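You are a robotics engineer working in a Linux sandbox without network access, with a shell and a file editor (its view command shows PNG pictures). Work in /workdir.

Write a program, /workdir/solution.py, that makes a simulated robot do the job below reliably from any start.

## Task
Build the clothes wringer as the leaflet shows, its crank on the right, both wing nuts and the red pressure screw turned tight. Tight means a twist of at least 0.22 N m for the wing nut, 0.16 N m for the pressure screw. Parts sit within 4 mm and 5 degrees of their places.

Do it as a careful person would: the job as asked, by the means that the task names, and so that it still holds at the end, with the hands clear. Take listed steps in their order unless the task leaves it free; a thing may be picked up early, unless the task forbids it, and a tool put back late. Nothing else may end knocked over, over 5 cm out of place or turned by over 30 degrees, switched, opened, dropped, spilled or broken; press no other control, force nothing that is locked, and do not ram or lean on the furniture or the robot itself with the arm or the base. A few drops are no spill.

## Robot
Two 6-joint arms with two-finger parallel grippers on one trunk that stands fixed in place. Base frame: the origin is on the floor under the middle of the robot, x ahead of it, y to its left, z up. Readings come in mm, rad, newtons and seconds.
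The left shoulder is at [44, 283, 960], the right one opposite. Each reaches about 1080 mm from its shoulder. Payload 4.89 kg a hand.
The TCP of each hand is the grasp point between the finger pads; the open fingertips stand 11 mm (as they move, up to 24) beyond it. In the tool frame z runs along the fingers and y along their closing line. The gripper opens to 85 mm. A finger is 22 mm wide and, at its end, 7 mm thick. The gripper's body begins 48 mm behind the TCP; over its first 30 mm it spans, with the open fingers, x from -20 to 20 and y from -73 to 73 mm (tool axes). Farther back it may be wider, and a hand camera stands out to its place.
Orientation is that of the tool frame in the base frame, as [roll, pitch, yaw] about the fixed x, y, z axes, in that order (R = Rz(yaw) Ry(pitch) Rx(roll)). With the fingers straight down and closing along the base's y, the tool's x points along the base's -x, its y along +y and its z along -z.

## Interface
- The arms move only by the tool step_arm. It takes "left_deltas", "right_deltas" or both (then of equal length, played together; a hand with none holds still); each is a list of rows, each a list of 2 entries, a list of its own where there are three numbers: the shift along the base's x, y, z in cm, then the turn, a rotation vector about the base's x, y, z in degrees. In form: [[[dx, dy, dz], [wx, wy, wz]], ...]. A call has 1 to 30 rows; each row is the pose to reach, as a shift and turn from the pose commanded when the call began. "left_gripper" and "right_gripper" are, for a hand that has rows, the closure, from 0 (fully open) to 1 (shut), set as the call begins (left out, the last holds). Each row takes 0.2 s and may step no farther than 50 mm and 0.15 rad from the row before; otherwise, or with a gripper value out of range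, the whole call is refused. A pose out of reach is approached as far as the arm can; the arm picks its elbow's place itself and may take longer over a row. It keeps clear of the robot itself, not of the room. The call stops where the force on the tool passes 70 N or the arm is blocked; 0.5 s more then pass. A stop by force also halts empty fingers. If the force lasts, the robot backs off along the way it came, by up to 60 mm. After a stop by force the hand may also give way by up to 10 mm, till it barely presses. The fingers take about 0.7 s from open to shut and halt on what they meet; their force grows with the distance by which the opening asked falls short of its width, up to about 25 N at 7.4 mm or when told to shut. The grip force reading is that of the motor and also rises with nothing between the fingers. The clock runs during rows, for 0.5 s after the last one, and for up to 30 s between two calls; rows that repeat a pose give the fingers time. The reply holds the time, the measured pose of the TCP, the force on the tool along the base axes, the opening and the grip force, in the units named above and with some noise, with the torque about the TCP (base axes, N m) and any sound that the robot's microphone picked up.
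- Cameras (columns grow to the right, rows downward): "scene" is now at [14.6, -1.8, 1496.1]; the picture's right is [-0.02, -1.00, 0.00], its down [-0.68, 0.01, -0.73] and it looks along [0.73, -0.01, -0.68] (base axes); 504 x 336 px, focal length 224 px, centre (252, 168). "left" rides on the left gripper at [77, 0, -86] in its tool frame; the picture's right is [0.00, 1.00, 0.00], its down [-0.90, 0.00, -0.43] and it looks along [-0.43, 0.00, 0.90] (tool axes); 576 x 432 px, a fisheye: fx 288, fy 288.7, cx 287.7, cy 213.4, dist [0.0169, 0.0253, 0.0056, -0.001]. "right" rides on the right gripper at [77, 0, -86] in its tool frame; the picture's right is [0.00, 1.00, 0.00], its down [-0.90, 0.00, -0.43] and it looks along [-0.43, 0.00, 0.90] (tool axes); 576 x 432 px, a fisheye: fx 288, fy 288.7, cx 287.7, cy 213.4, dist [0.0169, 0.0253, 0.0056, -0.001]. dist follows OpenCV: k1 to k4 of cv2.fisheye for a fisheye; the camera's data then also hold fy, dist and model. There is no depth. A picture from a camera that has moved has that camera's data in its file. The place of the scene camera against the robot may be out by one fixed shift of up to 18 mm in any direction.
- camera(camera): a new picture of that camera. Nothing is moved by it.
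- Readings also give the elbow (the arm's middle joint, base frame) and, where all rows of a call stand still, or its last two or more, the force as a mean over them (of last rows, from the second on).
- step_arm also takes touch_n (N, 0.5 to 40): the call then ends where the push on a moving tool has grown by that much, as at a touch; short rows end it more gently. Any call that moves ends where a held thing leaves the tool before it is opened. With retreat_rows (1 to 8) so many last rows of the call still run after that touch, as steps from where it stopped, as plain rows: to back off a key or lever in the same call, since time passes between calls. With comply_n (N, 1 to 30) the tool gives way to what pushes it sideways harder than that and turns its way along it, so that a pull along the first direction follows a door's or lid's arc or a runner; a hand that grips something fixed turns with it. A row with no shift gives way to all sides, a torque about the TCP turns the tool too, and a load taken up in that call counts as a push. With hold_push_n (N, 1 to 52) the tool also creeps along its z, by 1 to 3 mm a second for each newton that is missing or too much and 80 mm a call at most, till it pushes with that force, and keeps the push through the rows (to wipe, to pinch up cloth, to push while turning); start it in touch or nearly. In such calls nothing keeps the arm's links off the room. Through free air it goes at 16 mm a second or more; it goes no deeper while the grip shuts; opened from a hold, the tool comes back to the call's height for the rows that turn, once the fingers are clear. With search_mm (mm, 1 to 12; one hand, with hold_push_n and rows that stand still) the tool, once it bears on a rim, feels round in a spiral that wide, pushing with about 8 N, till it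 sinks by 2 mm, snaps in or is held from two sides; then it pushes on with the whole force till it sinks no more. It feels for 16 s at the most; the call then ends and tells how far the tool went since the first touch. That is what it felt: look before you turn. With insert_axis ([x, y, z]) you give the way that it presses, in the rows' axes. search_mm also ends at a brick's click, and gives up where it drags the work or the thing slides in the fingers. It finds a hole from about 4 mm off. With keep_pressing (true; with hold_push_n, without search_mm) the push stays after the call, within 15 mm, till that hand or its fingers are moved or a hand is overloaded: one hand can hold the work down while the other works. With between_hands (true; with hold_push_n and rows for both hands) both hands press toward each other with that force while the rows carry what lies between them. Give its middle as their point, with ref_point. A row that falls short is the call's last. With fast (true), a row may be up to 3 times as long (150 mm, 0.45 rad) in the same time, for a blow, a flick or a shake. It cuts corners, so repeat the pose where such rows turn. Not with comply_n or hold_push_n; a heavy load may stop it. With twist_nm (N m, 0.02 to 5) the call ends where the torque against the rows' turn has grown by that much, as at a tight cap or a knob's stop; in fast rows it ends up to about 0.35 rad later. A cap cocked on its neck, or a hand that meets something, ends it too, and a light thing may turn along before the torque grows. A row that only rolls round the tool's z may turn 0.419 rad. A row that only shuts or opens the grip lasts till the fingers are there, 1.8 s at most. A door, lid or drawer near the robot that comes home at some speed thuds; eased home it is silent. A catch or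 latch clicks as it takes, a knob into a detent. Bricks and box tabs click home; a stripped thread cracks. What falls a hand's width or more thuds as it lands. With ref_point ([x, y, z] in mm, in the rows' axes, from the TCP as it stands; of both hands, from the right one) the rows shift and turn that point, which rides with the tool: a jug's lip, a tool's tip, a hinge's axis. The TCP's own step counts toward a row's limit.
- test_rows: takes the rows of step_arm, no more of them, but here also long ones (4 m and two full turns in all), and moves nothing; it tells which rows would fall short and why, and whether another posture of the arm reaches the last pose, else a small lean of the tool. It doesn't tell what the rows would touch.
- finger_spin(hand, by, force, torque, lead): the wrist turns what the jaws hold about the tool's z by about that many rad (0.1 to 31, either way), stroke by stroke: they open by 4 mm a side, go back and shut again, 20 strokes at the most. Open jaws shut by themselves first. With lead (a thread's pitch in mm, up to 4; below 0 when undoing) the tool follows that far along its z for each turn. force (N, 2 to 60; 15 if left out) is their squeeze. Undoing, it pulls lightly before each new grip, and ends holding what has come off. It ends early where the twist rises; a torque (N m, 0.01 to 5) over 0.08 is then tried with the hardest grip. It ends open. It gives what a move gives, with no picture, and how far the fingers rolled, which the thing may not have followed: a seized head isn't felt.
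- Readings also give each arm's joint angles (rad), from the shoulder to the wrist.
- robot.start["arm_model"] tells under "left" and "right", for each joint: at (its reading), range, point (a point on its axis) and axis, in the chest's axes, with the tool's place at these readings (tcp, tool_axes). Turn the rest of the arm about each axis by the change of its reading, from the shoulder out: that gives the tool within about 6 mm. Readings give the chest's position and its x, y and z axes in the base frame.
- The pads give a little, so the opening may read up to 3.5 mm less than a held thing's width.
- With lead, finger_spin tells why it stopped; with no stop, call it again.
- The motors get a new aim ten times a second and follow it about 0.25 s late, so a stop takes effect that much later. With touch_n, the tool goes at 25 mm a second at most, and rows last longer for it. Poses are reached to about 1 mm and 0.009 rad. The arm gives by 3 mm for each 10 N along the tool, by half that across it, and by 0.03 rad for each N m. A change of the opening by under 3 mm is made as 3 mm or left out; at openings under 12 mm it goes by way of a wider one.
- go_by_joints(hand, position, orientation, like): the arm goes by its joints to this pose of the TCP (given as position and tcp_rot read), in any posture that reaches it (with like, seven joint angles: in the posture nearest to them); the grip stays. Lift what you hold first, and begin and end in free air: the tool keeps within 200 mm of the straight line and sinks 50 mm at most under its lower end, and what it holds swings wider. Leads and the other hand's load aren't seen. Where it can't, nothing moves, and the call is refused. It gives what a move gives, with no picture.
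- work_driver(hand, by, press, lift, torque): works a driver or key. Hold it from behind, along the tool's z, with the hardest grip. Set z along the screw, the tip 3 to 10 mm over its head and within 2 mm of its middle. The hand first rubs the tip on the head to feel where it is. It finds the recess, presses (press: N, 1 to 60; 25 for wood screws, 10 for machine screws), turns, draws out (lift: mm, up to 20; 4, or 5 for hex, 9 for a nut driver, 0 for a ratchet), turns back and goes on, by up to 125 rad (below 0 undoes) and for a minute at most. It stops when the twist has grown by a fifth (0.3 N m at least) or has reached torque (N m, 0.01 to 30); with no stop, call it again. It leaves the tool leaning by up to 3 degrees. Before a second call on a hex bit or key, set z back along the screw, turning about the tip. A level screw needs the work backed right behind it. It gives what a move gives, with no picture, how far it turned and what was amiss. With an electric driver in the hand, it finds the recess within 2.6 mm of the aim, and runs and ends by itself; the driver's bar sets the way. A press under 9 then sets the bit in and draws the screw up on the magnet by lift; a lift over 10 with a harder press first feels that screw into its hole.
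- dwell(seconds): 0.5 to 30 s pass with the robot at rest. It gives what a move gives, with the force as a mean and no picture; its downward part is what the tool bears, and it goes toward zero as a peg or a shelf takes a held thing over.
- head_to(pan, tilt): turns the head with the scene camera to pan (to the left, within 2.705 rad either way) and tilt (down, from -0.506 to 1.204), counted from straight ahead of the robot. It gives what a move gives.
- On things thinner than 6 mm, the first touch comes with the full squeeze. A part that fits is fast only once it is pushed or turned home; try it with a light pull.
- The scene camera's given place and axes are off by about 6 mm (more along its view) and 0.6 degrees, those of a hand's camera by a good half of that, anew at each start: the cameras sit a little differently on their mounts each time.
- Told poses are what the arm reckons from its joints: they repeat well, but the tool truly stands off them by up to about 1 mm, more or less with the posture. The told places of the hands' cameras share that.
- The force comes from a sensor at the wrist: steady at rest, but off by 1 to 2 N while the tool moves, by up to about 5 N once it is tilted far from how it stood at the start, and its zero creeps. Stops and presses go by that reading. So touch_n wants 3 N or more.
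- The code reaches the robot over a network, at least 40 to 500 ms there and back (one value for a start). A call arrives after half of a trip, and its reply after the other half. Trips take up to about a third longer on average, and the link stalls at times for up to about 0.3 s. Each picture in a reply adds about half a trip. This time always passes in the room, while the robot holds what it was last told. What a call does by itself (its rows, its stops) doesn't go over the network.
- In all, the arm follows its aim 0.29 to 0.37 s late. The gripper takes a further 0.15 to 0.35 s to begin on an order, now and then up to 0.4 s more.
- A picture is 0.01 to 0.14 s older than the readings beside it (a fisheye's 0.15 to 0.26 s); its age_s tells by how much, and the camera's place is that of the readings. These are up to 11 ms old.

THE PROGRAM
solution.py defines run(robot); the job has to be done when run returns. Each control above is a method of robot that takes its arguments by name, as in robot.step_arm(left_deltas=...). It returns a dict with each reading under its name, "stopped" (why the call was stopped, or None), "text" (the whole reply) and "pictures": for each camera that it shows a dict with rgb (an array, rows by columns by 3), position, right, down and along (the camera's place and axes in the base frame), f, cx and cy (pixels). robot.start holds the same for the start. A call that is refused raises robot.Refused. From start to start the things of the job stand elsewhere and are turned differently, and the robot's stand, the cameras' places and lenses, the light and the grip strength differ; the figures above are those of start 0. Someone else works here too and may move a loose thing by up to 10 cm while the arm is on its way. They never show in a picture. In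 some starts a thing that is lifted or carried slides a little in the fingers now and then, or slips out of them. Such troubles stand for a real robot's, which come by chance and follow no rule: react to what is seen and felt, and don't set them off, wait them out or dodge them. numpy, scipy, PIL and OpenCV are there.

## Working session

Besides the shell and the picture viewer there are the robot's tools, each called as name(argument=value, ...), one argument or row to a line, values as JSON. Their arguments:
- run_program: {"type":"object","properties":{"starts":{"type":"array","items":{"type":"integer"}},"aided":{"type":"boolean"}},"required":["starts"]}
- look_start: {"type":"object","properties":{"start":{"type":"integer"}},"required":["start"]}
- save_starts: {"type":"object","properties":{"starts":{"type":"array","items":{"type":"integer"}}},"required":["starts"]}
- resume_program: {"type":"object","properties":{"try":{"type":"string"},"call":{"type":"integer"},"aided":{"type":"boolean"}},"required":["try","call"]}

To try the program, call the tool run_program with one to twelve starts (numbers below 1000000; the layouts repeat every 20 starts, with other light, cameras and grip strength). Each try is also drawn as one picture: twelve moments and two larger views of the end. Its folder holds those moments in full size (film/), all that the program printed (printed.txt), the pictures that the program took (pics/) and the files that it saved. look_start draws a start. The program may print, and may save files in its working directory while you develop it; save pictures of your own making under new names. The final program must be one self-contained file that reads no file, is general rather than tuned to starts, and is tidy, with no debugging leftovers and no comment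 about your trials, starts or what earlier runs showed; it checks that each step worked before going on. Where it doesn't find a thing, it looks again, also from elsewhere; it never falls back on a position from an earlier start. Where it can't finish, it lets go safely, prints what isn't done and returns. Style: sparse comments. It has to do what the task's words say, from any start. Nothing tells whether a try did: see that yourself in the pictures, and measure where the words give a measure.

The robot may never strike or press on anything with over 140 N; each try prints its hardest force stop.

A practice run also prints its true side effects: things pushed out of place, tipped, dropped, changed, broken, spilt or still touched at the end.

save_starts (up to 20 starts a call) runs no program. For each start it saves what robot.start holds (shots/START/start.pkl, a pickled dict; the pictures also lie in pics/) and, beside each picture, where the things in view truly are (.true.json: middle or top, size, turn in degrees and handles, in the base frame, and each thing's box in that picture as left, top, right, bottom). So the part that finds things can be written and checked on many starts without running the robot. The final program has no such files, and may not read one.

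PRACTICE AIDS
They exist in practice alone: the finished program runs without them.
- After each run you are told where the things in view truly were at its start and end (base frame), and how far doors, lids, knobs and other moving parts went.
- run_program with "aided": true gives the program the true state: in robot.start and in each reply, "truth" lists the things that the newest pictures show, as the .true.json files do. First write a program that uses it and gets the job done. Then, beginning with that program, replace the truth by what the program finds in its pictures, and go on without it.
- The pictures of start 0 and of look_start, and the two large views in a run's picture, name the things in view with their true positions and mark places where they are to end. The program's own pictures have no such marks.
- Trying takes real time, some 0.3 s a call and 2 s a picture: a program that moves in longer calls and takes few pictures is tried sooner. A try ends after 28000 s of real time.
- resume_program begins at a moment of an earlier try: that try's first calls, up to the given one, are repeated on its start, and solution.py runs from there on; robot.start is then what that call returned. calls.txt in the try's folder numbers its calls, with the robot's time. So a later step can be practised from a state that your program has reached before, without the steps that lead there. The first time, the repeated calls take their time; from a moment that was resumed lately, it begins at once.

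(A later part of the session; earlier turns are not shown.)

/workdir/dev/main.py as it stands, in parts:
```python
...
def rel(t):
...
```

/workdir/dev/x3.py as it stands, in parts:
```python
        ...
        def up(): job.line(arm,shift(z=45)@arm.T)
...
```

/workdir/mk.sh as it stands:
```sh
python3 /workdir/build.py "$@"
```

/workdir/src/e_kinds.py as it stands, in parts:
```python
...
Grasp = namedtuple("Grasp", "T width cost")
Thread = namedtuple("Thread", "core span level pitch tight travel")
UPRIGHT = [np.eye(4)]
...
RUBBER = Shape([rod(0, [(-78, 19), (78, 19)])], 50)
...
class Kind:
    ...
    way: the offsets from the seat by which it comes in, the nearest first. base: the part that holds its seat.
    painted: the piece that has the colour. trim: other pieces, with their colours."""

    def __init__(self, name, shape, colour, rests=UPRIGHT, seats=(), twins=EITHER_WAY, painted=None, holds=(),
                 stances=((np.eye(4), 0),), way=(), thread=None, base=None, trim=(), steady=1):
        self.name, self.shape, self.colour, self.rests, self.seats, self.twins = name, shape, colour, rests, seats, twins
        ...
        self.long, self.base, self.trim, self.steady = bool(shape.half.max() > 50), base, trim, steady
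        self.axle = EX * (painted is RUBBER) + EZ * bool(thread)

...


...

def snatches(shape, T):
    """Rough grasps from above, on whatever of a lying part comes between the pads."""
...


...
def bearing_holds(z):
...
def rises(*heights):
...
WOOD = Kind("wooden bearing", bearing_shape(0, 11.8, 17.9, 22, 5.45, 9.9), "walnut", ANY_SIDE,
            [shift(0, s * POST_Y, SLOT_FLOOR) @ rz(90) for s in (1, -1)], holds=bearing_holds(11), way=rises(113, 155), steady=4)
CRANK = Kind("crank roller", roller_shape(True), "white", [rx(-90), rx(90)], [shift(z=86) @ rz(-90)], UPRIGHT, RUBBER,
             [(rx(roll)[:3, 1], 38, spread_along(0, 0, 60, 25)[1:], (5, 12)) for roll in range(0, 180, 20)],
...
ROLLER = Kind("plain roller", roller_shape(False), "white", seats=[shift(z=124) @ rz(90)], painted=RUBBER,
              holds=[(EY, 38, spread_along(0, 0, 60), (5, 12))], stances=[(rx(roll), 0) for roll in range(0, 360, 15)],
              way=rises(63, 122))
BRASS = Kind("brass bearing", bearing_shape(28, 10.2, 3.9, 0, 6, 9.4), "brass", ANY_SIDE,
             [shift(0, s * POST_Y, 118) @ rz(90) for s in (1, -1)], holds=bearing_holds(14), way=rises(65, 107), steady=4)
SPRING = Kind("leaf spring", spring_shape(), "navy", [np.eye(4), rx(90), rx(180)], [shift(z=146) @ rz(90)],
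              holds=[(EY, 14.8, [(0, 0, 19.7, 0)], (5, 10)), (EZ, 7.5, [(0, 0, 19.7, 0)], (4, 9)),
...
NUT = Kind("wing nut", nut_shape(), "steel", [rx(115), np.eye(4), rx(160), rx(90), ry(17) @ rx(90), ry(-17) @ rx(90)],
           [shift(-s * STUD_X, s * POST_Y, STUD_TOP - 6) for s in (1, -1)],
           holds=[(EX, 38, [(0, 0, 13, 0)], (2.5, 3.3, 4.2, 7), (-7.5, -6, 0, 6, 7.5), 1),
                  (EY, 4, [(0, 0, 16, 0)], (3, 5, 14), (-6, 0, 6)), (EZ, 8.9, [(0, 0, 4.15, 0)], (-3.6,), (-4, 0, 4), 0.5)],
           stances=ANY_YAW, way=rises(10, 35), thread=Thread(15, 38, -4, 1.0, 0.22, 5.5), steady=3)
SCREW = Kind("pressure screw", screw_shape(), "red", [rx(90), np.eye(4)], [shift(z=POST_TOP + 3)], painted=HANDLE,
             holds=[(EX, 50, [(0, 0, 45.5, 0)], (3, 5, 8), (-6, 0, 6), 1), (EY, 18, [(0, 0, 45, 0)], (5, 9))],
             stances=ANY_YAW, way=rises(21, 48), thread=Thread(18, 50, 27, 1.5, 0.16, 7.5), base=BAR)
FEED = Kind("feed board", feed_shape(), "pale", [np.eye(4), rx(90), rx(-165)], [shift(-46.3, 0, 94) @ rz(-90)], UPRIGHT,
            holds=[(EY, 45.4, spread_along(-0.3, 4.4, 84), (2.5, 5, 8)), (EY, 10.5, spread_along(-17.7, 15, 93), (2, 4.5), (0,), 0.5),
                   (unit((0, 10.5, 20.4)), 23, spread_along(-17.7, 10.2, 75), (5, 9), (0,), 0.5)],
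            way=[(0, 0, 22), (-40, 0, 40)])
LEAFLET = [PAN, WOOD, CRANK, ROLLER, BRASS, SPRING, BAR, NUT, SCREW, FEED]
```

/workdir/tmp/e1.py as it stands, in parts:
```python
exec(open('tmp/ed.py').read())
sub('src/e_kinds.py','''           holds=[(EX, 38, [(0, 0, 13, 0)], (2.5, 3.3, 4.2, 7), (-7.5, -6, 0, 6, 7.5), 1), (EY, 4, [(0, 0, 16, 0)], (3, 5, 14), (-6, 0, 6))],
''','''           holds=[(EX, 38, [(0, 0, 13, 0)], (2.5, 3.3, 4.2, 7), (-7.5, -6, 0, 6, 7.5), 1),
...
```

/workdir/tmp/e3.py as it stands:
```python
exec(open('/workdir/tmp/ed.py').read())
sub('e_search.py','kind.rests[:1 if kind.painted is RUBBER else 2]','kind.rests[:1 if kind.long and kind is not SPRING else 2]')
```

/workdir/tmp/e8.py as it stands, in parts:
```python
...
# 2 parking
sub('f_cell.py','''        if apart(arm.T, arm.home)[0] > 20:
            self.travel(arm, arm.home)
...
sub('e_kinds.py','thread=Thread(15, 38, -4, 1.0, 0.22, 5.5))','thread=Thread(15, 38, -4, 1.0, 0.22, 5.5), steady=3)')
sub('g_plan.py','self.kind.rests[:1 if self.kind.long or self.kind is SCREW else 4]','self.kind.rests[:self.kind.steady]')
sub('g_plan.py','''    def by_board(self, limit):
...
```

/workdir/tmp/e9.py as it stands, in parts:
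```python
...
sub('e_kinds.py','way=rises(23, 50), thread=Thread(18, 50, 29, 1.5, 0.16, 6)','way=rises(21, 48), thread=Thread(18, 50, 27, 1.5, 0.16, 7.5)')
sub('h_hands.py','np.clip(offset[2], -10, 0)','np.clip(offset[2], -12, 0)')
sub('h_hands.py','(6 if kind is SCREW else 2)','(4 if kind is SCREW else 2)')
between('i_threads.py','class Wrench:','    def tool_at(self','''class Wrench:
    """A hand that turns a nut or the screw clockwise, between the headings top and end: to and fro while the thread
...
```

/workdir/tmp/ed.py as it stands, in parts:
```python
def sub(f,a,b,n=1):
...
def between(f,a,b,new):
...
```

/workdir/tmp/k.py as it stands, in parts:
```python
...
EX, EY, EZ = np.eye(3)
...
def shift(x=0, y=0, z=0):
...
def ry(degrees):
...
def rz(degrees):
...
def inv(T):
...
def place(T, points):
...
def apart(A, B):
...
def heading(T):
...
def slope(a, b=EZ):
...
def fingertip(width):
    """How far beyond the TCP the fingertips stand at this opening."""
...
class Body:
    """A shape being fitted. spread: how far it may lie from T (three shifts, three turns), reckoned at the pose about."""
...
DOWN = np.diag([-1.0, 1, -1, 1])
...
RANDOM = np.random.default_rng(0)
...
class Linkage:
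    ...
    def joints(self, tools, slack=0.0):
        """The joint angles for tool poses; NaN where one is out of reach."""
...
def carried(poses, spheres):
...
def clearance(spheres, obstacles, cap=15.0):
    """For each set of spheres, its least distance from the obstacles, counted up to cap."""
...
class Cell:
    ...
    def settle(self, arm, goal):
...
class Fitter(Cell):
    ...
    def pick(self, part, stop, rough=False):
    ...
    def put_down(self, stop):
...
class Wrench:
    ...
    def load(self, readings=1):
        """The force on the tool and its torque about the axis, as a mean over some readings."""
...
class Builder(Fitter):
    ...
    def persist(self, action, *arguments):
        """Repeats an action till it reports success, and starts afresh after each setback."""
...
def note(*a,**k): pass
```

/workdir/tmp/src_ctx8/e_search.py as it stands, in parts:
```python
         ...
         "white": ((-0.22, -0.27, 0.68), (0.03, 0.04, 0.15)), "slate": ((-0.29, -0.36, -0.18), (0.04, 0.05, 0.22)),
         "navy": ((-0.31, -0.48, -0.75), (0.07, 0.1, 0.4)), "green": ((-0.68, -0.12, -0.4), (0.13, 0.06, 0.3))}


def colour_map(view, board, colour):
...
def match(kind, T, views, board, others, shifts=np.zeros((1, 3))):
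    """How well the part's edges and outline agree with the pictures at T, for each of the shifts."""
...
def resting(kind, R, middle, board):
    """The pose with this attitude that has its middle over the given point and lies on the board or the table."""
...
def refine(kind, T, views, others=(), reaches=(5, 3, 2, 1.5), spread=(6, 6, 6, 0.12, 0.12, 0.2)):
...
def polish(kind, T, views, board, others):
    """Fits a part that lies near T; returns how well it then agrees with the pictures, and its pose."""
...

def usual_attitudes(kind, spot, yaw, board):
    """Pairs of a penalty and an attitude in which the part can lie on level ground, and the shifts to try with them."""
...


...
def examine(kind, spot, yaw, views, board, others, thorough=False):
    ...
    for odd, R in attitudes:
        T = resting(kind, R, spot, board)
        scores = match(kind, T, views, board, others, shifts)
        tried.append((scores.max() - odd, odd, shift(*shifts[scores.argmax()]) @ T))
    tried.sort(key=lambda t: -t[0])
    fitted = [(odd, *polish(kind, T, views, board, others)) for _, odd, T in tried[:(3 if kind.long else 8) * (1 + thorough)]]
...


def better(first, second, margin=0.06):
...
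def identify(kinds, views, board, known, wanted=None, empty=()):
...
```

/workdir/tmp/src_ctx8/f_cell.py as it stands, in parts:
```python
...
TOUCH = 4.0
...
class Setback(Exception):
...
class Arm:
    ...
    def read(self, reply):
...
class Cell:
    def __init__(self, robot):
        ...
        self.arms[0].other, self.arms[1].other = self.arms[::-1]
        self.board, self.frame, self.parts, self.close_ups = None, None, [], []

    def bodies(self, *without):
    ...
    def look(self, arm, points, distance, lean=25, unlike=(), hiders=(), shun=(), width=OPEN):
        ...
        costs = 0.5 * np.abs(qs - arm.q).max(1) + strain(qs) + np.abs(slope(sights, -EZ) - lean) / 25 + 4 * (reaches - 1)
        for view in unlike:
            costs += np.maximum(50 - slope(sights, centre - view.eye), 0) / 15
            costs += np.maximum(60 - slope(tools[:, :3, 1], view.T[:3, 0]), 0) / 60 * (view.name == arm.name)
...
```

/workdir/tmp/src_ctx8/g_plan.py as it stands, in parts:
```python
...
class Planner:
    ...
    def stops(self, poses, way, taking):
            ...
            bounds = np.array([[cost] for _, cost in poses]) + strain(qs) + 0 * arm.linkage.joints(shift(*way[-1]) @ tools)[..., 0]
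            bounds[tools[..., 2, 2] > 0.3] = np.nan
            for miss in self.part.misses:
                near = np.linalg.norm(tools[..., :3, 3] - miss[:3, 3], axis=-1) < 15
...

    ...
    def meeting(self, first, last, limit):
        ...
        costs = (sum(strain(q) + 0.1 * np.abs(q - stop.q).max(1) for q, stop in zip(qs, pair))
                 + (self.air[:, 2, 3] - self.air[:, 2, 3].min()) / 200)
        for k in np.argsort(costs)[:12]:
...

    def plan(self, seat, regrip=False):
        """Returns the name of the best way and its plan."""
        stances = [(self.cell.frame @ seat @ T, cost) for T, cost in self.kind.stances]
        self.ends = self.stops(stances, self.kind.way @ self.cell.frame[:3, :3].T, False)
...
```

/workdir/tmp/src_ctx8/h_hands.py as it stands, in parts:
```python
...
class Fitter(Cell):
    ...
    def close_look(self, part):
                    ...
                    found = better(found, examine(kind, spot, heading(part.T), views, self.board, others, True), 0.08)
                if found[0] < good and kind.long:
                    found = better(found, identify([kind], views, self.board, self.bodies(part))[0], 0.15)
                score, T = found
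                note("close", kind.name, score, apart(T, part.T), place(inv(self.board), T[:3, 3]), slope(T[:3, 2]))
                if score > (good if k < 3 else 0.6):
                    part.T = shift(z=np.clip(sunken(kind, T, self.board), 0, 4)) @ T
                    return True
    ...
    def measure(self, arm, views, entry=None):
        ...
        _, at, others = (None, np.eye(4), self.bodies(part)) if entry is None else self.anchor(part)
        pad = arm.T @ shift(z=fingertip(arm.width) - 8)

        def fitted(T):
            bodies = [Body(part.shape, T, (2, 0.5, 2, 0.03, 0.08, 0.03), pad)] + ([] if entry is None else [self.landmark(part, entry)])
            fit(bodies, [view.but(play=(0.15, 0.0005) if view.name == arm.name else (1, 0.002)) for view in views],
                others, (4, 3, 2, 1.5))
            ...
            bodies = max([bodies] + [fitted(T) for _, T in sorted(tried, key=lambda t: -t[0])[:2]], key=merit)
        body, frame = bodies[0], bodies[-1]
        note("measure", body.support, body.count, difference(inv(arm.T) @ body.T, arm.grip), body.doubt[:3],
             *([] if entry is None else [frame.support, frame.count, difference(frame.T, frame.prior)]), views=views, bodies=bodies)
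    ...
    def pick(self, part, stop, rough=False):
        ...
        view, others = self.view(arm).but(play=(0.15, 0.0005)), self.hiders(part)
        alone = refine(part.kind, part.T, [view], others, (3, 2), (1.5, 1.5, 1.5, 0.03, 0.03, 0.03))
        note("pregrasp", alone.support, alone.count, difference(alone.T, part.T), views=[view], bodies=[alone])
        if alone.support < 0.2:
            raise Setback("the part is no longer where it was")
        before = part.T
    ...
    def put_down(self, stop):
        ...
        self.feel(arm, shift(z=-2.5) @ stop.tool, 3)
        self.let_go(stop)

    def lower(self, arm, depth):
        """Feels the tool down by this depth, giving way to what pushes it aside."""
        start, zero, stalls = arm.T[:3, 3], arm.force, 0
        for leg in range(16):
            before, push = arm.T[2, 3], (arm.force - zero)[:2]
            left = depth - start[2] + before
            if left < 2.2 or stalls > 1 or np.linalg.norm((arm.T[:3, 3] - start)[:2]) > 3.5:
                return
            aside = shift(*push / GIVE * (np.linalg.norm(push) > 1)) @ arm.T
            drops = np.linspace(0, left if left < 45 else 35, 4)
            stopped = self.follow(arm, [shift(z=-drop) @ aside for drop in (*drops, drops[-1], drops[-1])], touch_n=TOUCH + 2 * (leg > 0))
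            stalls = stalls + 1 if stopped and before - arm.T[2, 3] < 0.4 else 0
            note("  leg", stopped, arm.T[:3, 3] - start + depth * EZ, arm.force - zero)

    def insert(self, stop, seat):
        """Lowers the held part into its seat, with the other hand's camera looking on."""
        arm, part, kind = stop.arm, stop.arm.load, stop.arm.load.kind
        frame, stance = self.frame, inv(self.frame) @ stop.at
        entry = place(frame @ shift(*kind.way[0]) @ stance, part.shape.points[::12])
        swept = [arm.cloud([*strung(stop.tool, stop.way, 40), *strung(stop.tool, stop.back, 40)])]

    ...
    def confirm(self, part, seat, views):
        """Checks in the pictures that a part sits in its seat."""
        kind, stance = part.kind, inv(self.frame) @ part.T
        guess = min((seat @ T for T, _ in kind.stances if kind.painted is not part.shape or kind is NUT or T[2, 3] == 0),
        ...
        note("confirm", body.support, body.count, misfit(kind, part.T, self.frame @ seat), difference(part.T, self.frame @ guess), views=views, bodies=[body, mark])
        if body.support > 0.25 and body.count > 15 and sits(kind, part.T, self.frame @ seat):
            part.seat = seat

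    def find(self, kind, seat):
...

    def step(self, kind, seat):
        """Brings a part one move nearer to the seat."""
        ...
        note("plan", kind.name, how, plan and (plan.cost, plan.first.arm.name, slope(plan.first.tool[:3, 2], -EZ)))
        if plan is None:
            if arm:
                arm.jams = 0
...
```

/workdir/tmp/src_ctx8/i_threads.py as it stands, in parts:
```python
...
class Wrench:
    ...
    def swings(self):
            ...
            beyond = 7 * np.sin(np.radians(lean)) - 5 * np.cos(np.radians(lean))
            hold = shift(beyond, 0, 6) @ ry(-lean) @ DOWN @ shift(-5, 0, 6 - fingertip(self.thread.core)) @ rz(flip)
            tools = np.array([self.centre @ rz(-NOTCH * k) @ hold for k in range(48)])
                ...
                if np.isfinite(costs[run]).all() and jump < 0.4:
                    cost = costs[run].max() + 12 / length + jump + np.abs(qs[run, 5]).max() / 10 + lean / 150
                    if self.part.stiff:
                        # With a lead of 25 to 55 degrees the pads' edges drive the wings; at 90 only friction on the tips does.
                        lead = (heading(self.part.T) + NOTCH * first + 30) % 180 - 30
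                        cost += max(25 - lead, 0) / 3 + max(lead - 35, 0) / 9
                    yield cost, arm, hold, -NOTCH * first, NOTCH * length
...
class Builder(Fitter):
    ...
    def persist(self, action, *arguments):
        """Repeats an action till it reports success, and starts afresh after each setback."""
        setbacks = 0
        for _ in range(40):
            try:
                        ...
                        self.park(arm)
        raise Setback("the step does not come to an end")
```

```bash
cd /workdir && export OMP_NUM_THREADS=1 OPENBLAS_NUM_THREADS=1 && cat > tmp/e2.py <<'E'
exec(open('tmp/ed.py').read())
# kinds
sub('e_kinds.py','''"core span level pitch tight travel")''','''"core span level pitch tight travel lead")''')
sub('e_kinds.py','Thread(15, 38, -4, 1.0, 0.22, 5.5)','Thread(15, 38, -4, 1.0, 0.22, 5.5, 25)')
sub('e_kinds.py','Thread(18, 50, 27, 1.5, 0.16, 7.5)','Thread(18, 50, 27, 1.5, 0.16, 7.5, 13)')
sub('e_kinds.py','''    painted: the piece that has the colour. trim: other pieces, with their colours."""''','''    painted: the piece that has the colour. trim: other pieces, with their colours.
    square: whether the pads square it up. spot: where it is pressed home."""''')
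sub('e_kinds.py','''base=None, trim=(), steady=1):''','''base=None, trim=(), steady=1, square=False, spot=None):''')
sub('e_kinds.py','''        self.axle = EX * (painted is RUBBER) + EZ * bool(thread)''','''        self.axle, self.square, self.spot = EX * (painted is RUBBER) + EZ * bool(thread), square, spot''')
sub('e_kinds.py','''holds=bearing_holds(11), way=rises(113, 155), steady=4)''','''holds=bearing_holds(11), way=rises(113, 155),
            steady=4, square=True)''')
sub('e_kinds.py','''holds=bearing_holds(14), way=rises(65, 107), steady=4)''','''holds=bearing_holds(14), way=rises(65, 107),
             steady=4, square=True)''')
sub('e_kinds.py','''way=[(0, 0, 22), (-40, 0, 40)])''','''way=[(0, 0, 22), (-40, 0, 40)], spot=(0, 4.3, 8.7))''')
sub('e_kinds.py','''def snatches(shape, T):''','''def tiptoe(lean, width):
    """The pose of a hand that leans by so many degrees and touches the origin with the lower corners of its fingers."""
    return shift(z=6) @ ry(-lean) @ DOWN @ shift(-5, 0, 6 - fingertip(width))


def snatches(shape, T):''')
# threads
sub('i_threads.py','''shift(beyond, 0, 6) @ ry(-lean) @ DOWN @ shift(-5, 0, 6 - fingertip(self.thread.core)) @ rz(flip)''','''shift(beyond) @ tiptoe(lean, self.thread.core) @ rz(flip)''')
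sub('i_threads.py','''                        # With a lead of 25 to 55 degrees the pads' edges drive the wings; at 90 only friction on the tips does.
''','''                        # With a small lead the pads' edges drive the wings; at 90 degrees only friction on the tips does.
''')
sub('i_threads.py','''max(25 - lead, 0) / 3 + max(lead - 35, 0) / 9''','''max(self.thread.lead - lead, 0) / 3 + max(lead - self.thread.lead - 10, 0) / 9''')
between('i_threads.py','''        setbacks = 0
''','''        raise Setback("the step does not come to an end")''','''        self.setbacks = 0
        for _ in range(60):
            try:
                self.recover()
                if action(*arguments):
                    return
            except Setback as trouble:
                note("setback", str(trouble))
                self.setbacks += 1
                if self.setbacks > 12:
                    raise
                with suppress(Setback):
                    self.recover()
                    for arm in self.arms:
                        self.park(arm)
''')
sub('f_cell.py','''        self.board, self.frame, self.parts, self.close_ups = None, None, [], []
''','''        self.board, self.frame, self.parts, self.close_ups, self.setbacks = None, None, [], [], 0

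    def whims(self, shape=None):
        """Random costs that grow with the setbacks, so that a choice that fails is not made over and over."""
        return RANDOM.uniform(0, min(0.3 * self.setbacks, 1.5), shape)
''')
sub('i_threads.py','''np.abs(qs[run, 5]).max() / 10 + lean / 150''','''np.abs(qs[run, 5]).max() / 10 + lean / 150 + self.cell.whims() / 2''')
sub('f_cell.py','''        for view in unlike:
            costs += np.maximum(50''','''        costs += self.whims(len(costs)) / 2
        for view in unlike:
            costs += np.maximum(50''')
# planner
sub('g_plan.py','''            bounds[tools[..., 2, 2] > 0.3] = np.nan
''','''            bounds += np.where(tools[..., 2, 2] > 0.3, np.nan, self.cell.whims(len(grasps)) / 2)
''')
sub('g_plan.py','''(self.air[:, 2, 3] - self.air[:, 2, 3].min()) / 200)''','''(self.air[:, 2, 3] - self.air[:, 2, 3].min()) / 200 + self.cell.whims(len(self.air)))''')
sub('g_plan.py','''    def plan(self, seat, regrip=False):''','''    def poke(self, at):
        """The stop at which shut fingers stand 2 mm over the spot where the part is pressed home."""
        self.grasps = dict.fromkeys(self.cell.arms, [
            Grasp(shift(*self.kind.spot) @ shift(z=2) @ rz(yaw) @ tiptoe(lean, 0) @ rz(flip), 0, 0)
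            for yaw in range(0, 360, 15) for lean in (15, 30, 45) for flip in (0, 180)])
        return cheapest(sorted((stop for stop, in self.stops([(at, 0)], rises(35), False).values()), key=lambda stop: stop.bound))

    def plan(self, seat, regrip=False):''')
# search
sub('e_search.py','''def usual_attitudes(''','''def slid(kind, T, views, board, others):
    """The pose to which a long part near T has clearly been pushed along its length, or None."""
    near, tried = np.arange(-15, 15, 1.5), []
    for far in range(-90, 91, 30) if kind.long else ():
        scores = match(kind, T @ shift(far), views, board, others, np.outer(near, T[:3, 0])) - np.abs(far + near) / 2000
        tried.append((scores.max(), far + near[scores.argmax()]))
    _, slide = max(tried, default=(0, 0))
    if abs(slide) < 5:
        return None
    bodies = [refine(kind, T @ shift(x), views, others, (3, 2), SNUG) for x in (0, slide)]
    here, there = (body.support + match(kind, body.T, views, board, others)[0] for body in bodies)
    return bodies[1].T if there > here + 0.1 else None


def usual_attitudes(''')
sub('e_search.py','''"green": ((-0.68, -0.12, -0.4), (0.13, 0.06, 0.3))}
''','''"green": ((-0.68, -0.12, -0.4), (0.13, 0.06, 0.3))}
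SNUG = (1.5, 1.5, 1.5, 0.03, 0.03, 0.03)
''')
sub('e_search.py','''        T = resting(kind, R, spot, board)
        scores = match(kind, T, views, board, others, shifts)''','''        T = resting(kind, R, spot, board)
        aloft = spot[2] - place(T, kind.painted.middle)[2]
        T = shift(z=aloft * (aloft > 35)) @ T
        scores = match(kind, T, views, board, others, shifts)''')
# hands
sub('h_hands.py','''                if found[0] < good and kind.long:
                    found = better(found, identify([kind], views, self.board, self.bodies(part))[0], 0.15)
''','''                if found[0] < good and kind.long:
                    anywhere = identify([kind], views, self.board, self.bodies(part))[0]
                    found = better(found, anywhere, 0.15) if apart(anywhere[1], part.T)[0] < 130 else found
                pushed = slid(kind, found[1], views, self.board, others)
                found = found if pushed is None else polish(kind, pushed, views, self.board, others)
''')
sub('h_hands.py','''        pad = arm.T @ shift(z=fingertip(arm.width) - 8)

        def fitted(T):
            bodies = [Body(part.shape, T, (2, 0.5, 2, 0.03, 0.08, 0.03), pad)] + ([] if entry is None else [self.landmark(part, entry)])
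''','''        pad, cant = arm.T @ shift(z=fingertip(arm.width) - 8), 0.001 if part.kind.square else 0.03

        def fitted(T):
            bodies = [Body(part.shape, T, (2, 0.5, 2, cant, 0.08, cant), pad)] + ([] if entry is None else [self.landmark(part, entry)])
''')
sub('h_hands.py','''        body, frame = bodies[0], bodies[-1]
''','''        pushed = slid(part.kind, bodies[0].T, views, self.board, others)
        bodies = bodies if pushed is None else fitted(pushed)
        body, frame = bodies[0], bodies[-1]
''')
sub('h_hands.py','''(3, 2), (1.5, 1.5, 1.5, 0.03, 0.03, 0.03))''','''(3, 2), SNUG)''')
sub('h_hands.py','''        if alone.support < 0.2:
''','''        if alone.support < 0.2 or slid(part.kind, alone.T, [view], self.board, others) is not None:
''')
sub('h_hands.py','''            stopped = self.follow(arm, [shift(z=-drop) @ aside for drop in (*drops, drops[-1], drops[-1])], touch_n=TOUCH + 2 * (leg > 0))
            stalls = stalls + 1 if stopped and before - arm.T[2, 3] < 0.4 else 0
            note("  leg", stopped, arm''','''            self.follow(arm, [shift(z=-drop) @ aside for drop in (*drops, drops[-1], drops[-1])], touch_n=TOUCH + 2 * (leg > 0))
            stalls = stalls + 1 if before - arm.T[2, 3] < 0.4 else 0
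            note("  leg", arm''')
between('h_hands.py','''        self.let_go(stop)
        self.confirm(part, seat''','''        kind, stance = part.kind, inv(self.frame) @ part.T''','''        self.let_go(stop)
        looks_right = self.confirm(part, seat, [self.view(arm), self.view(arm.other)])
        if (kind.spot is None or self.press(part, seat)) and looks_right:
            part.seat = seat

    def press(self, part, seat):
        """Presses a part home with shut fingers; returns whether they have met it at the height of its seat."""
        stop = Planner(self, part).poke(self.frame @ seat)
        if stop is None:
            return False
        self.park(stop.arm.other)
        self.travel(stop.arm, shift(*stop.way[-1]) @ stop.tool, 0)
        stop.arm.way_out = [stop.arm.T]
        met = self.feel(stop.arm, shift(z=-8) @ stop.tool, 2 * TOUCH)
        height = (stop.arm.T - stop.tool)[2, 3] + 2
        note("press", met, height, stop.arm.name, slope(stop.tool[:3, 2], -EZ), stop.arm.force)
        self.withdraw(stop.arm)
        return met and height < 3.5

    def confirm(self, part, seat, views):
        """Returns whether the pictures show the part in its seat."""
''')
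sub('h_hands.py','''        if body.support > 0.25 and body.count > 15 and sits(kind, part.T, self.frame @ seat):
            part.seat = seat
''','''        return body.support > 0.25 and body.count > 15 and sits(kind, part.T, self.frame @ seat)
''')
between('h_hands.py','''    def step(self, kind, seat):''','''        if plan is None:
            if arm:''','''    def blocker(self, part):
        """The nearest loose part that lies close to this one, with its pose fixed, or None."""
        spheres = carried(part.T, part.shape.spheres)
        gaps = {other: clearance(spheres, [(other.shape, other.T)], 30)[0] for other in self.parts
                if other is not part and other.T is not None and not other.seated}
        return next((other for other in sorted(gaps, key=gaps.get) if gaps[other] < 30 and self.close_look(other)), None)

    def step(self, kind, seat):
        """Brings a part one move nearer to the seat, or clears away one that keeps the fingers from it."""
        arm = self.holder()
        part = arm.load if arm else self.find(kind, seat)
        if not arm and sits(kind, part.T, self.frame @ seat):
            part.seat = seat
            return
        how, plan = Planner(self, part).plan(seat if part.kind is kind else None, bool(arm and arm.jams > 1))
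        if plan is None and not arm:
            part = self.blocker(part)
            how, plan = Planner(self, part).plan() if part else (how, plan)
        note("plan", part and part.kind.name, how, plan and (plan.cost, plan.first.arm.name, slope(plan.first.tool[:3, 2], -EZ)))
''')
sub('g_plan.py','''    def plan(self, seat, regrip=False):
        """Returns the name of the best way and its plan."""
''','''    def plan(self, seat=None, regrip=False):
        """Returns the name of the best way to the seat, or else to a free place, and its plan."""
        if seat is None:
            return "aside", self.aside()
''')
E
python3 tmp/e2.py && sed -i 's/def blocker(self, part):/def neighbour(self, part):/; s/self.blocker(part)/self.neighbour(part)/' src/h_hands.py && ./mk.sh && cat > tmp/y10.py <<'E'
from w1 import *
import time
for n in (42,43,44,46,47,49,50,53,56,57,59):
    job=restore(f'024_start{n}',n,13 if n!=57 else 12); p=job.parts[-1]; p.T=job.frame@FEED.seats[0]; t=time.time()
    s=Planner(job,p).poke(p.T); print(n,s and '%s cost %.1f lean %.0f'%(s.arm.name,s.cost,slope(s.tool[:3,2],-EZ)),np.round(job.frame[:3,:3].T@s.tool[:3,2],2),job.path_to(s.arm,shift(*s.way[-1])@s.tool,0) is not None,'%.0fs'%(time.time()-t))
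E
python3 tmp/y10.py; grep -E "close|stock" runs/024_start45/log.txt | tail -3 | cut -c1-200
```

```text
42 left cost 0.3 lean 30 [ 0.48  0.13 -0.87] True 1s
43 left cost 0.3 lean 30 [ 0.48  0.13 -0.87] True 1s
44 left cost 0.3 lean 30 [ 0.5  -0.   -0.87] True 1s
46 left cost 0.3 lean 30 [ 0.5  -0.   -0.87] True 1s
47 left cost 0.3 lean 30 [ 0.48  0.13 -0.87] True 1s
49 left cost 0.3 lean 30 [ 0.5  -0.   -0.87] True 1s
50 left cost 0.3 lean 30 [ 0.48  0.13 -0.87] True 1s
53 left cost 0.3 lean 30 [ 0.48  0.13 -0.87] True 1s
56 left cost 0.3 lean 30 [ 0.48  0.13 -0.87] True 1s
57 left cost 0.3 lean 30 [ 0.5  -0.   -0.87] True 1s
59 left cost 0.3 lean 30 [ 0.48  0.13 -0.87] True 1s
257 583s close plain roller 1.54 (1.5 3.1) (-90.2 246.9 17.5) 2.22
262 598s close plain roller 1.43 (1.1 8.1) (-90.8 247.5 18.5) 10.35
267 614s close plain roller 1.49 (1.3 6.5) (-90.3 246.9 18.1) 3.89
```

```bash
cd /workdir && export OMP_NUM_THREADS=1 OPENBLAS_NUM_THREADS=1 && grep setback runs/024_start45/log.txt | tail -1 | cut -c1-200; cat > tmp/y11.py <<'E'
from w1 import *
import time
job=restore('024_start45',45,4); p=job.parts[4]; p.T=job.board@shift(-90.3,246.9,18.1)@rz(0)
t=time.time(); print(Planner(job,p).plan(ROLLER.seats[0]),time.time()-t)
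job.close_look=lambda p:True
o=job.neighbour(p); print(o.kind.name); t=time.time(); how,pl=Planner(job,o).plan(); print(how,pl.cost,pl.first.arm.name,pl.first.grasp.width,np.round(place(inv(job.board),o.middle)),np.round(place(inv(job.board),pl.then.at[:3,3])),heading(pl.then.at),slope(pl.then.at[:3,2]),time.time()-t)
arm=pl.first.arm; arm.load,arm.grip,arm.width=o,inv(pl.first.grasp.T),pl.first.grasp.width; arm.T=shift(z=55)@pl.first.tool; arm.q=arm.linkage.joints(arm.T); o.T=arm.T@arm.grip
t=time.time(); how,pl=Planner(job,o).plan(None); print(how,pl.cost,np.round(place(inv(job.board),pl.then.at[:3,3])),heading(pl.then.at),slope(pl.then.at[:3,2]),time.time()-t)
o.T=pl.then.at; arm.load=None; how,pl=Planner(job,p).plan(ROLLER.seats[0]); print(how,pl and pl.cost)
E
python3 tmp/y11.py
```

```text
267 614s setback there is no way to take the plain roller T267:(-5 -29 60)/-91.0 267:(-91 246 18)/-6.0
('aside', None) 2.5514562129974365
top bar
aside 13.359339516373467 left 48 [-144.  213.   16.] [-84. 348.   0.] -1.4354159544548588 0.0 0.9295327663421631
aside 0.03627418691360352 [-84. 348.   0.] -1.4354159544548586 0.07742870376272873 0.03773069381713867
seat 1.8624891292957664
```

```bash
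cd /workdir && cat > tmp/exp1.py <<'E'
def experiment(job):
    seat=FEED.seats[0]; part=job.parts[-1]; NOW[:]='feed board',job
    lower,press=job.lower,job.press
    def truth(tag):
        for a in job.arms: job.view(a)
        note('TRUTH',tag,rel(LAST['feed board'][1]),CALLS[0]-LAST['feed board'][0])
    def logged(p,s):
        truth('before'); r=press(p,s); truth('after'); return r
    job.press=logged
    for trial,off in enumerate(((2.6,0,0),(-2.6,0,0),None)):
        note('=== trial',trial)
        def once(arm,depth):
            job.lower=lower
            if off is None:
                lower(arm,depth-10); arm.grip=inv(arm.T)@shift(z=-10)@arm.load.T; arm.load.T=arm.T@arm.grip
            else:
                job.settle(arm,shift(*off)@arm.T); lower(arm,depth)
        job.lower=once
        if trial:
            part.seat=None; job.close_look(part); how,plan=Planner(job,part).plan(seat); note('repick',how,plan and plan.cost)
            with suppress(Setback): job.pick(part,plan.first)
        job.persist(job.advance,FEED,seat); truth('end')
    for s in WOOD.seats:
        note('=== wood'); NOW[0]='wooden bearing'; job.persist(job.advance,WOOD,s)
    NOW[0]='wing nut'
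    for p in job.parts[9:11]:
        if place(inv(job.board),p.middle)[0]<-225:
            note('=== nut')
            def move():
                if not job.close_look(p): return True
                how,plan=Planner(job,p).plan(NUT.seats[0]); note('plan',how,plan.cost)
                if how=='seat': return True
                job.pick(p,plan.first,how=='aside'); how,plan=Planner(job,p).plan(NUT.seats[0]); note('plan',how,plan.cost); job.put_down(plan.then)
            job.persist(move)
E
./mk.sh 0 tmp/exp1.py
```

```text
(no output)
```

run_program(
  starts=[44,47,56,50],
  aided=true,
)

```text
start 44: the program ran to its end; ended at 2990 s after 845 calls; force stops 0; side effects: none; picture: runs/025_start44/film.png
truly, at the start (base frame, mm): wringer frame middle [947.0, -57.0, 855.0], turned -90.0 degrees; drip pan middle [861.0, 294.0, 756.0], turned 0.0 degrees; wooden bearing middle [789.0, 40.0, 760.0], turned -159.0 degrees; brass bearing middle [815.0, -213.0, 763.0], turned 0.0 degrees; wooden bearing middle [786.0, -119.0, 760.0], turned 52.0 degrees; brass bearing middle [838.0, -100.0, 763.0], turned 75.0 degrees; crank roller middle [893.0, -289.0, 771.0], turned 0.0 degrees; plain roller middle [861.0, 216.0, 771.0], turned 0.0 degrees; leaf spring middle [858.0, -333.0, 761.0], turned 0.0 degrees; top bar middle [887.0, 139.0, 766.0], turned 174.0 degrees; feed board middle [926.0, -440.0, 764.0], turned 168.0 degrees; wing nut middle [714.0, -11.0, 748.0], turned 164.0 degrees; wing nut middle [711.0, -79.0, 748.0], turned -24.0 degrees; pressure screw middle [695.0, -166.0, 749.0], turned 60.0 degrees
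truly, at the end (base frame, mm): wringer frame middle [947.0, -57.0, 855.0], turned -90.0 degrees; drip pan middle [861.0, 294.0, 756.0], turned 0.0 degrees; wooden bearing middle [755.0, 57.0, 760.0], turned -179.0 degrees; brass bearing middle [815.0, -213.0, 763.0], turned 0.0 degrees; wooden bearing middle [786.0, -119.0, 760.0], turned 52.0 degrees; brass bearing middle [838.0, -100.0, 763.0], turned 75.0 degrees; crank roller middle [893.0, -289.0, 771.0], turned 0.0 degrees; plain roller middle [861.0, 216.0, 771.0], turned 0.0 degrees; leaf spring middle [858.0, -333.0, 761.0], turned 0.0 degrees; top bar middle [887.0, 139.0, 766.0], turned 174.0 degrees; feed board middle [902.0, -58.0, 855.0], turned -90.0 degrees; wing nut middle [713.0, -11.0, 748.0], turned 164.0 degrees; wing nut middle [710.0, -79.0, 748.0], turned -23.0 degrees; pressure screw middle [695.0, -166.0, 749.0], turned 59.0 degrees
truly, parts that move: red mailer left inner wall turns from 90 (shut) to 0 (open) degrees: 0 at the start, 0 to 0 on the way, 0 at the end; red mailer left wall top turns from 90 (shut) to 0 (open) degrees: 0 at the start, 0 to 0 on the way, 0 at the end
843 2985s FAILED the step does not come to an end
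END drip(-86 351 756)/-90/0 wood(-192 114 760)/-89/0 bras(-132 -156 763)/-90/0 wood(-161 -62 760)/-38/0 bras(-109 -43 763)/-15/0 cran(-54 -232 771)/-90/90 plai(-86 273 771)/-90/11 leaf(-89 -276 761)/-90/0 top (-60 196 766)/84/0 feed(-45 -1 855)/0/0 wing(-234 46 748)/74/85 wing(-237 -22 748)/67/90 pres(-252 -109 749)/-31/81
reached step 0 time 2989.6 setbacks 0

start 47: the program ran to its end; ended at 2751 s after 858 calls; force stops 0; side effects: none; picture: runs/025_start47/film.png
truly, at the start (base frame, mm): wringer frame middle [931.0, 113.0, 855.0], turned -91.0 degrees; drip pan middle [833.0, 491.0, 756.0], turned 169.0 degrees; wooden bearing middle [707.0, -35.0, 760.0], turned -128.0 degrees; brass bearing middle [753.0, -33.0, 763.0], turned 92.0 degrees; wooden bearing middle [719.0, 203.0, 760.0], turned 152.0 degrees; brass bearing middle [785.0, 185.0, 763.0], turned -132.0 degrees; crank roller middle [872.0, -118.0, 771.0], turned -1.0 degrees; plain roller middle [850.0, 388.0, 771.0], turned -1.0 degrees; leaf spring middle [837.0, -161.0, 761.0], turned -1.0 degrees; top bar middle [844.0, 309.0, 766.0], turned -1.0 degrees; feed board middle [836.0, -236.0, 766.0], turned -1.0 degrees; wing nut middle [801.0, 133.0, 755.0], turned -75.0 degrees; wing nut middle [700.0, 86.0, 750.0], turned -103.0 degrees; pressure screw middle [752.0, 53.0, 758.0], turned 86.0 degrees
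truly, at the end (base frame, mm): wringer frame middle [931.0, 113.0, 855.0], turned -91.0 degrees; drip pan middle [833.0, 491.0, 756.0], turned 169.0 degrees; wooden bearing middle [832.0, 27.0, 760.0], turned -122.0 degrees; brass bearing middle [753.0, -33.0, 763.0], turned 92.0 degrees; wooden bearing middle [734.0, 231.0, 760.0], turned -1.0 degrees; brass bearing middle [785.0, 185.0, 763.0], turned -132.0 degrees; crank roller middle [872.0, -118.0, 771.0], turned -1.0 degrees; plain roller middle [850.0, 388.0, 771.0], turned -1.0 degrees; leaf spring middle [837.0, -161.0, 761.0], turned -1.0 degrees; top bar middle [844.0, 309.0, 766.0], turned -1.0 degrees; feed board middle [884.0, 113.0, 855.0], turned -91.0 degrees; wing nut middle [801.0, 133.0, 755.0], turned -75.0 degrees; wing nut middle [700.0, 86.0, 750.0], turned -103.0 degrees; pressure screw middle [752.0, 52.0, 758.0], turned 86.0 degrees; red mailer left front ear middle [755.0, -491.0, 741.0], turned to -0.0 degrees (shut 90.0, open 0.0)
truly, parts that move: red mailer left inner wall turns from 90 (shut) to 0 (open) degrees: 0 at the start, 0 to 0 on the way, 0 at the end; red mailer left front ear turns from 90 (shut) to 0 (open) degrees: -0 at the start, -0 to -0 on the way, -0 at the end; red mailer left wall top turns from 90 (shut) to 0 (open) degrees: 0 at the start, 0 to 0 on the way, 0 at the end
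851 2736s FAILED the step does not come to an end
END drip(-105 376 756)/80/0 wood(-97 -88 760)/-31/0 bras(-175 -149 763)/3/0 wood(-199 115 760)/-90/0 bras(-147 69 763)/-41/0 cran(-55 -232 771)/-90/90 plai(-86 274 771)/-90/11 leaf(-89 -276 761)/-90/0 top (-90 194 766)/-90/0 feed(-47 -1 855)/0/0 wing(-130 18 755)/16/115 wing(-230 -31 750)/-12/158 pres(-178 -64 758)/-3/90
reached step 0 time 2750.2 setbacks 2

start 56: the program ran to its end; ended at 4411 s after 1114 calls; force stops 0; side effects: none; picture: runs/025_start56/film.png
truly, at the start (base frame, mm): wringer frame middle [831.0, 11.0, 855.0], turned -90.0 degrees; drip pan middle [782.0, 365.0, 756.0], turned -178.0 degrees; wooden bearing middle [668.0, 43.0, 760.0], turned 146.0 degrees; brass bearing middle [737.0, -56.0, 763.0], turned -1.0 degrees; wooden bearing middle [596.0, -14.0, 757.0], turned -137.0 degrees; brass bearing middle [613.0, 100.0, 763.0], turned 166.0 degrees; crank roller middle [776.0, -220.0, 771.0], turned 0.0 degrees; plain roller middle [746.0, 285.0, 771.0], turned 0.0 degrees; leaf spring middle [741.0, -264.0, 761.0], turned 0.0 degrees; top bar middle [741.0, 206.0, 766.0], turned 0.0 degrees; feed board middle [675.0, -319.0, 766.0], turned 2.0 degrees; wing nut middle [593.0, 41.0, 747.0], turned -155.0 degrees; wing nut middle [702.0, -7.0, 755.0], turned 77.0 degrees; pressure screw middle [592.0, -102.0, 750.0], turned 18.0 degrees; red mailer left inner wall middle [740.0, -458.0, 741.0], turned to 0.0 degrees (shut 90.0, open 0.0); red mailer left front ear middle [655.0, -541.0, 741.0], turned to -0.0 degrees (shut 90.0, open 0.0)
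truly, at the end (base frame, mm): wringer frame middle [832.0, 11.0, 855.0], turned -90.0 degrees; drip pan middle [782.0, 365.0, 756.0], turned -178.0 degrees; wooden bearing middle [688.0, 84.0, 762.0], turned 0.0 degrees; brass bearing middle [740.0, -56.0, 763.0], turned -1.0 degrees; wooden bearing middle [688.0, 126.0, 760.0], turned 179.0 degrees; brass bearing middle [613.0, 100.0, 763.0], turned 166.0 degrees; crank roller middle [776.0, -220.0, 771.0], turned 0.0 degrees; plain roller middle [746.0, 285.0, 771.0], turned 0.0 degrees; leaf spring middle [741.0, -264.0, 761.0], turned 0.0 degrees; top bar middle [741.0, 206.0, 766.0], turned 0.0 degrees; feed board middle [786.0, 11.0, 855.0], turned -90.0 degrees; wing nut middle [592.0, 41.0, 747.0], turned -155.0 degrees; wing nut middle [687.0, -15.0, 755.0], turned 73.0 degrees; pressure screw middle [590.0, -102.0, 751.0], turned 19.0 degrees; red mailer left front ear middle [655.0, -541.0, 741.0], turned to -0.0 degrees (shut 90.0, open 0.0); red mailer left inner wall middle [740.0, -458.0, 741.0], turned to 0.0 degrees (shut 90.0, open 0.0)
truly, parts that move: red mailer left inner wall turns from 90 (shut) to 0 (open) degrees: 0 at the start, 0 to 0 on the way, 0 at the end; red mailer left front ear turns from 90 (shut) to 0 (open) degrees: -0 at the start, -0 to -0 on the way, -0 at the end; red mailer left wall top turns from 90 (shut) to 0 (open) degrees: 0 at the start, 0 to 0 on the way, 0 at the end; red mailer left outer wall turns from 90 (shut) to 0 (open) degrees: -0 at the start, -0 to -0 on the way, -0 at the end; red mailer left back ear turns from 90 (shut) to 0 (open) degrees: 0 at the start, 0 to 0 on the way, 0 at the end
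1106 4396s FAILED the step does not come to an end
END drip(-50 354 756)/-88/0 wood(-144 73 762)/-90/90 bras(-92 -67 763)/89/0 wood(-144 115 760)/89/180 bras(-219 89 763)/76/0 cran(-56 -231 771)/-90/90 plai(-86 274 771)/-90/11 leaf(-91 -275 761)/-90/0 top (-91 195 766)/-90/0 feed(-46 0 855)/0/0 wing(-240 30 747)/-65/90 wing(-145 -26 755)/-17/115 pres(-242 -113 751)/-71/85
reached step 0 time 4410.2 setbacks 4

start 50: the program ran to its end; ended at 3860 s after 1100 calls; force stops 0; side effects: none; picture: runs/025_start50/film.png
truly, at the start (base frame, mm): wringer frame middle [937.0, 105.0, 855.0], turned -89.0 degrees; drip pan middle [847.0, 456.0, 756.0], turned 1.0 degrees; wooden bearing middle [738.0, 242.0, 760.0], turned 38.0 degrees; brass bearing middle [791.0, 205.0, 763.0], turned 168.0 degrees; wooden bearing middle [782.0, 80.0, 760.0], turned 61.0 degrees; brass bearing middle [784.0, -46.0, 763.0], turned -34.0 degrees; crank roller middle [885.0, -127.0, 771.0], turned 1.0 degrees; plain roller middle [848.0, 378.0, 771.0], turned 1.0 degrees; leaf spring middle [851.0, -171.0, 761.0], turned 1.0 degrees; top bar middle [845.0, 299.0, 766.0], turned 1.0 degrees; feed board middle [821.0, -299.0, 761.0], turned -22.0 degrees; wing nut middle [690.0, 115.0, 747.0], turned 49.0 degrees; wing nut middle [697.0, 20.0, 746.0], turned -128.0 degrees; pressure screw middle [872.0, -53.0, 758.0], turned -177.0 degrees
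truly, at the end (base frame, mm): wringer frame middle [937.0, 105.0, 855.0], turned -89.0 degrees; drip pan middle [847.0, 456.0, 756.0], turned 1.0 degrees; wooden bearing middle [802.0, 97.0, 760.0], turned 58.0 degrees; brass bearing middle [791.0, 205.0, 763.0], turned 168.0 degrees; wooden bearing middle [811.0, 98.0, 782.0], turned 61.0 degrees; brass bearing middle [784.0, -46.0, 763.0], turned -34.0 degrees; crank roller middle [885.0, -127.0, 771.0], turned 1.0 degrees; plain roller middle [848.0, 378.0, 771.0], turned 1.0 degrees; leaf spring middle [851.0, -171.0, 761.0], turned 1.0 degrees; top bar middle [845.0, 299.0, 766.0], turned 1.0 degrees; feed board middle [892.0, 105.0, 855.0], turned -89.0 degrees; wing nut middle [690.0, 115.0, 747.0], turned 49.0 degrees; wing nut middle [697.0, 20.0, 746.0], turned -128.0 degrees; pressure screw middle [873.0, -53.0, 758.0], turned -177.0 degrees; red mailer left front ear middle [755.0, -491.0, 741.0], turned to -0.0 degrees (shut 90.0, open 0.0)
truly, parts that move: red mailer left inner wall turns from 90 (shut) to 0 (open) degrees: 0 at the start, 0 to 0 on the way, 0 at the end; red mailer left front ear turns from 90 (shut) to 0 (open) degrees: -0 at the start, -0 to -0 on the way, -0 at the end; red mailer left wall top turns from 90 (shut) to 0 (open) degrees: 0 at the start, 0 to 0 on the way, 0 at the end; red mailer left outer wall turns from 90 (shut) to 0 (open) degrees: -0 at the start, -0 to -0 on the way, -0 at the end
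1092 3847s FAILED the step does not come to an end
END drip(-84 353 756)/-90/0 wood(-135 -6 760)/-33/0 bras(-144 103 763)/77/0 wood(-126 -5 782)/-30/0 bras(-156 -148 763)/55/0 cran(-56 -231 771)/-90/90 plai(-84 275 771)/-90/11 leaf(-91 -274 761)/-90/0 top (-89 196 766)/-90/0 feed(-45 1 855)/0/0 wing(-247 14 747)/-42/90 wing(-241 -81 746)/-39/115 pres(-67 -157 758)/-88/90
reached step 0 time 3859.6 setbacks 9
```

```bash
cd /workdir && for s in 44 47 56 50; do echo "== $s"; awk '/=== wood/{exit} /=== trial/{p=1} p' runs/025_start$s/log.txt | grep -E "trial|TRUTH|press|confirm|descend|setback|repick|close" | cut -d' ' -f3- | sed 's/-0\.0/0/g; s/feed board //; s/ #.*//; s/ T[0-9]*:.*//' | awk '/^=== /{printf "\n"} /^confirm/{printf "cf %s%s | ",$4,$5; next} /^close/{printf "cl %s | ",$2; next} /^press/{printf "PRESS %s %s | ",$2,$3; next} {sub(/TRUTH /,""); printf "%s | ",$0}'; echo; done
```

```text
== 44

=== trial 0 | cl 1.35 | descend 16.50 | descend 0.47 | cf (1.30.3) | before (-46 -1 855)/1/0 0 | PRESS True 1.06 | after (-46 -1 855)/1/0 0 | end (-46 -1 855)/1/0 0 | 
=== trial 1 | cl 0.96 | cl 1.00 | cl 0.97 | repick seat 0.44 | descend 0.80 | cf (1.10.1) | before (-46 -1 855)/0/0 0 | PRESS True 1.06 | after (-46 -1 855)/0/0 0 | end (-46 -1 855)/0/0 0 | 
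=== trial 2 | cl 1.06 | cl 1.05 | cl 1.09 | repick seat 0.43 | descend -1.12 | cf (0.60.1) | before (-45 -1 855)/0/0 0 | PRESS True 1.06 | after (-45 -1 855)/0/0 0 | end (-45 -1 855)/0/0 0 | 
== 47

=== trial 0 | cl 1.33 | descend 16.25 | descend -0.13 | cf (1.81.2) | before (-46 -1 855)/0/0 0 | PRESS True 0.06 | after (-46 -1 855)/0/0 0 | end (-46 -1 855)/0/0 0 | 
=== trial 1 | cl 1.04 | cl 1.09 | cl 1.12 | repick seat 0.32 | descend 1.06 | cf (1.10.4) | before (-47 -1 855)/0/0 0 | PRESS True 0.16 | after (-47 -1 855)/0/0 0 | end (-47 -1 855)/0/0 0 | 
=== trial 2 | cl 1.07 | cl 1.05 | cl 1.06 | repick seat 0.32 | descend -1.88 | cf (1.20.3) | before (-47 -1 855)/0/0 0 | PRESS True 0.16 | after (-47 -1 855)/0/0 0 | end (-47 -1 855)/0/0 0 | 
== 56

=== trial 0 | cl 1.36 | setback the part is no longer where it was | cl 1.40 | descend 4.71 | descend 1.90 | cf (3.58.0) | before (-51 3 870)/0/53 0 | PRESS False -5.70 | after (-121 2 774)/-9/28 0 | cl 0.58 | cl 1.50 | descend 0.24 | cf (0.80.3) | before (-46 0 855)/0/0 0 | PRESS True 0.80 | after (-46 0 855)/0/0 0 | end (-46 0 855)/0/0 0 | 
=== trial 1 | cl 1.11 | repick hand 3.64 | cl 1.18 | setback the fingers missed the part | cl 0.94 | cl 0.93 | cl 0.98 | end (-46 0 855)/0/0 0 | 
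=== trial 2 | cl 1.00 | cl 1.00 | cl 1.06 | repick seat 0.09 | descend -1.15 | cf (1.10.7) | before (-46 0 855)/0/0 0 | PRESS True 0.90 | after (-46 0 855)/0/0 0 | end (-46 0 855)/0/0 0 | 
== 50

=== trial 0 | cl 1.47 | descend 18.16 | descend 0.06 | cf (2.31.3) | before (-46 1 855)/0/0 0 | PRESS False -0.97 | after (-46 1 855)/0/0 0 | cl 1.19 | setback the fingers met something | cl 1.02 | cl 0.81 | cl 0.78 | setback the part is no longer where it was | cl 0.98 | cl 0.93 | cl 0.99 | setback the fingers met something | cl 1.09 | cl 0.96 | cl 0.96 | setback the fingers missed the part | cl 1.17 | setback the fingers met something | cl 1.21 | end (-45 1 855)/0/0 0 | 
=== trial 1 | cl 1.00 | cl 1.00 | cl 0.90 | repick seat 0.66 | descend 9.88 | descend 0.52 | cf (0.42.1) | before (-45 1 855)/0/0 0 | PRESS True -0.77 | after (-45 1 855)/0/0 0 | end (-45 1 855)/0/0 0 | 
=== trial 2 | cl 1.11 | repick seat 0.25 | cl -0.92 | cl 0.53 | cl 0.38 | cl 1.02 | cl 0.94 | cl 0.92 | descend 8.09 | descend 0.77 | cf (1.50.6) | before (-45 1 855)/0/0 0 | PRESS True -0.97 | after (-45 1 855)/0/0 0 | end (-45 1 855)/0/0 0 | 
```

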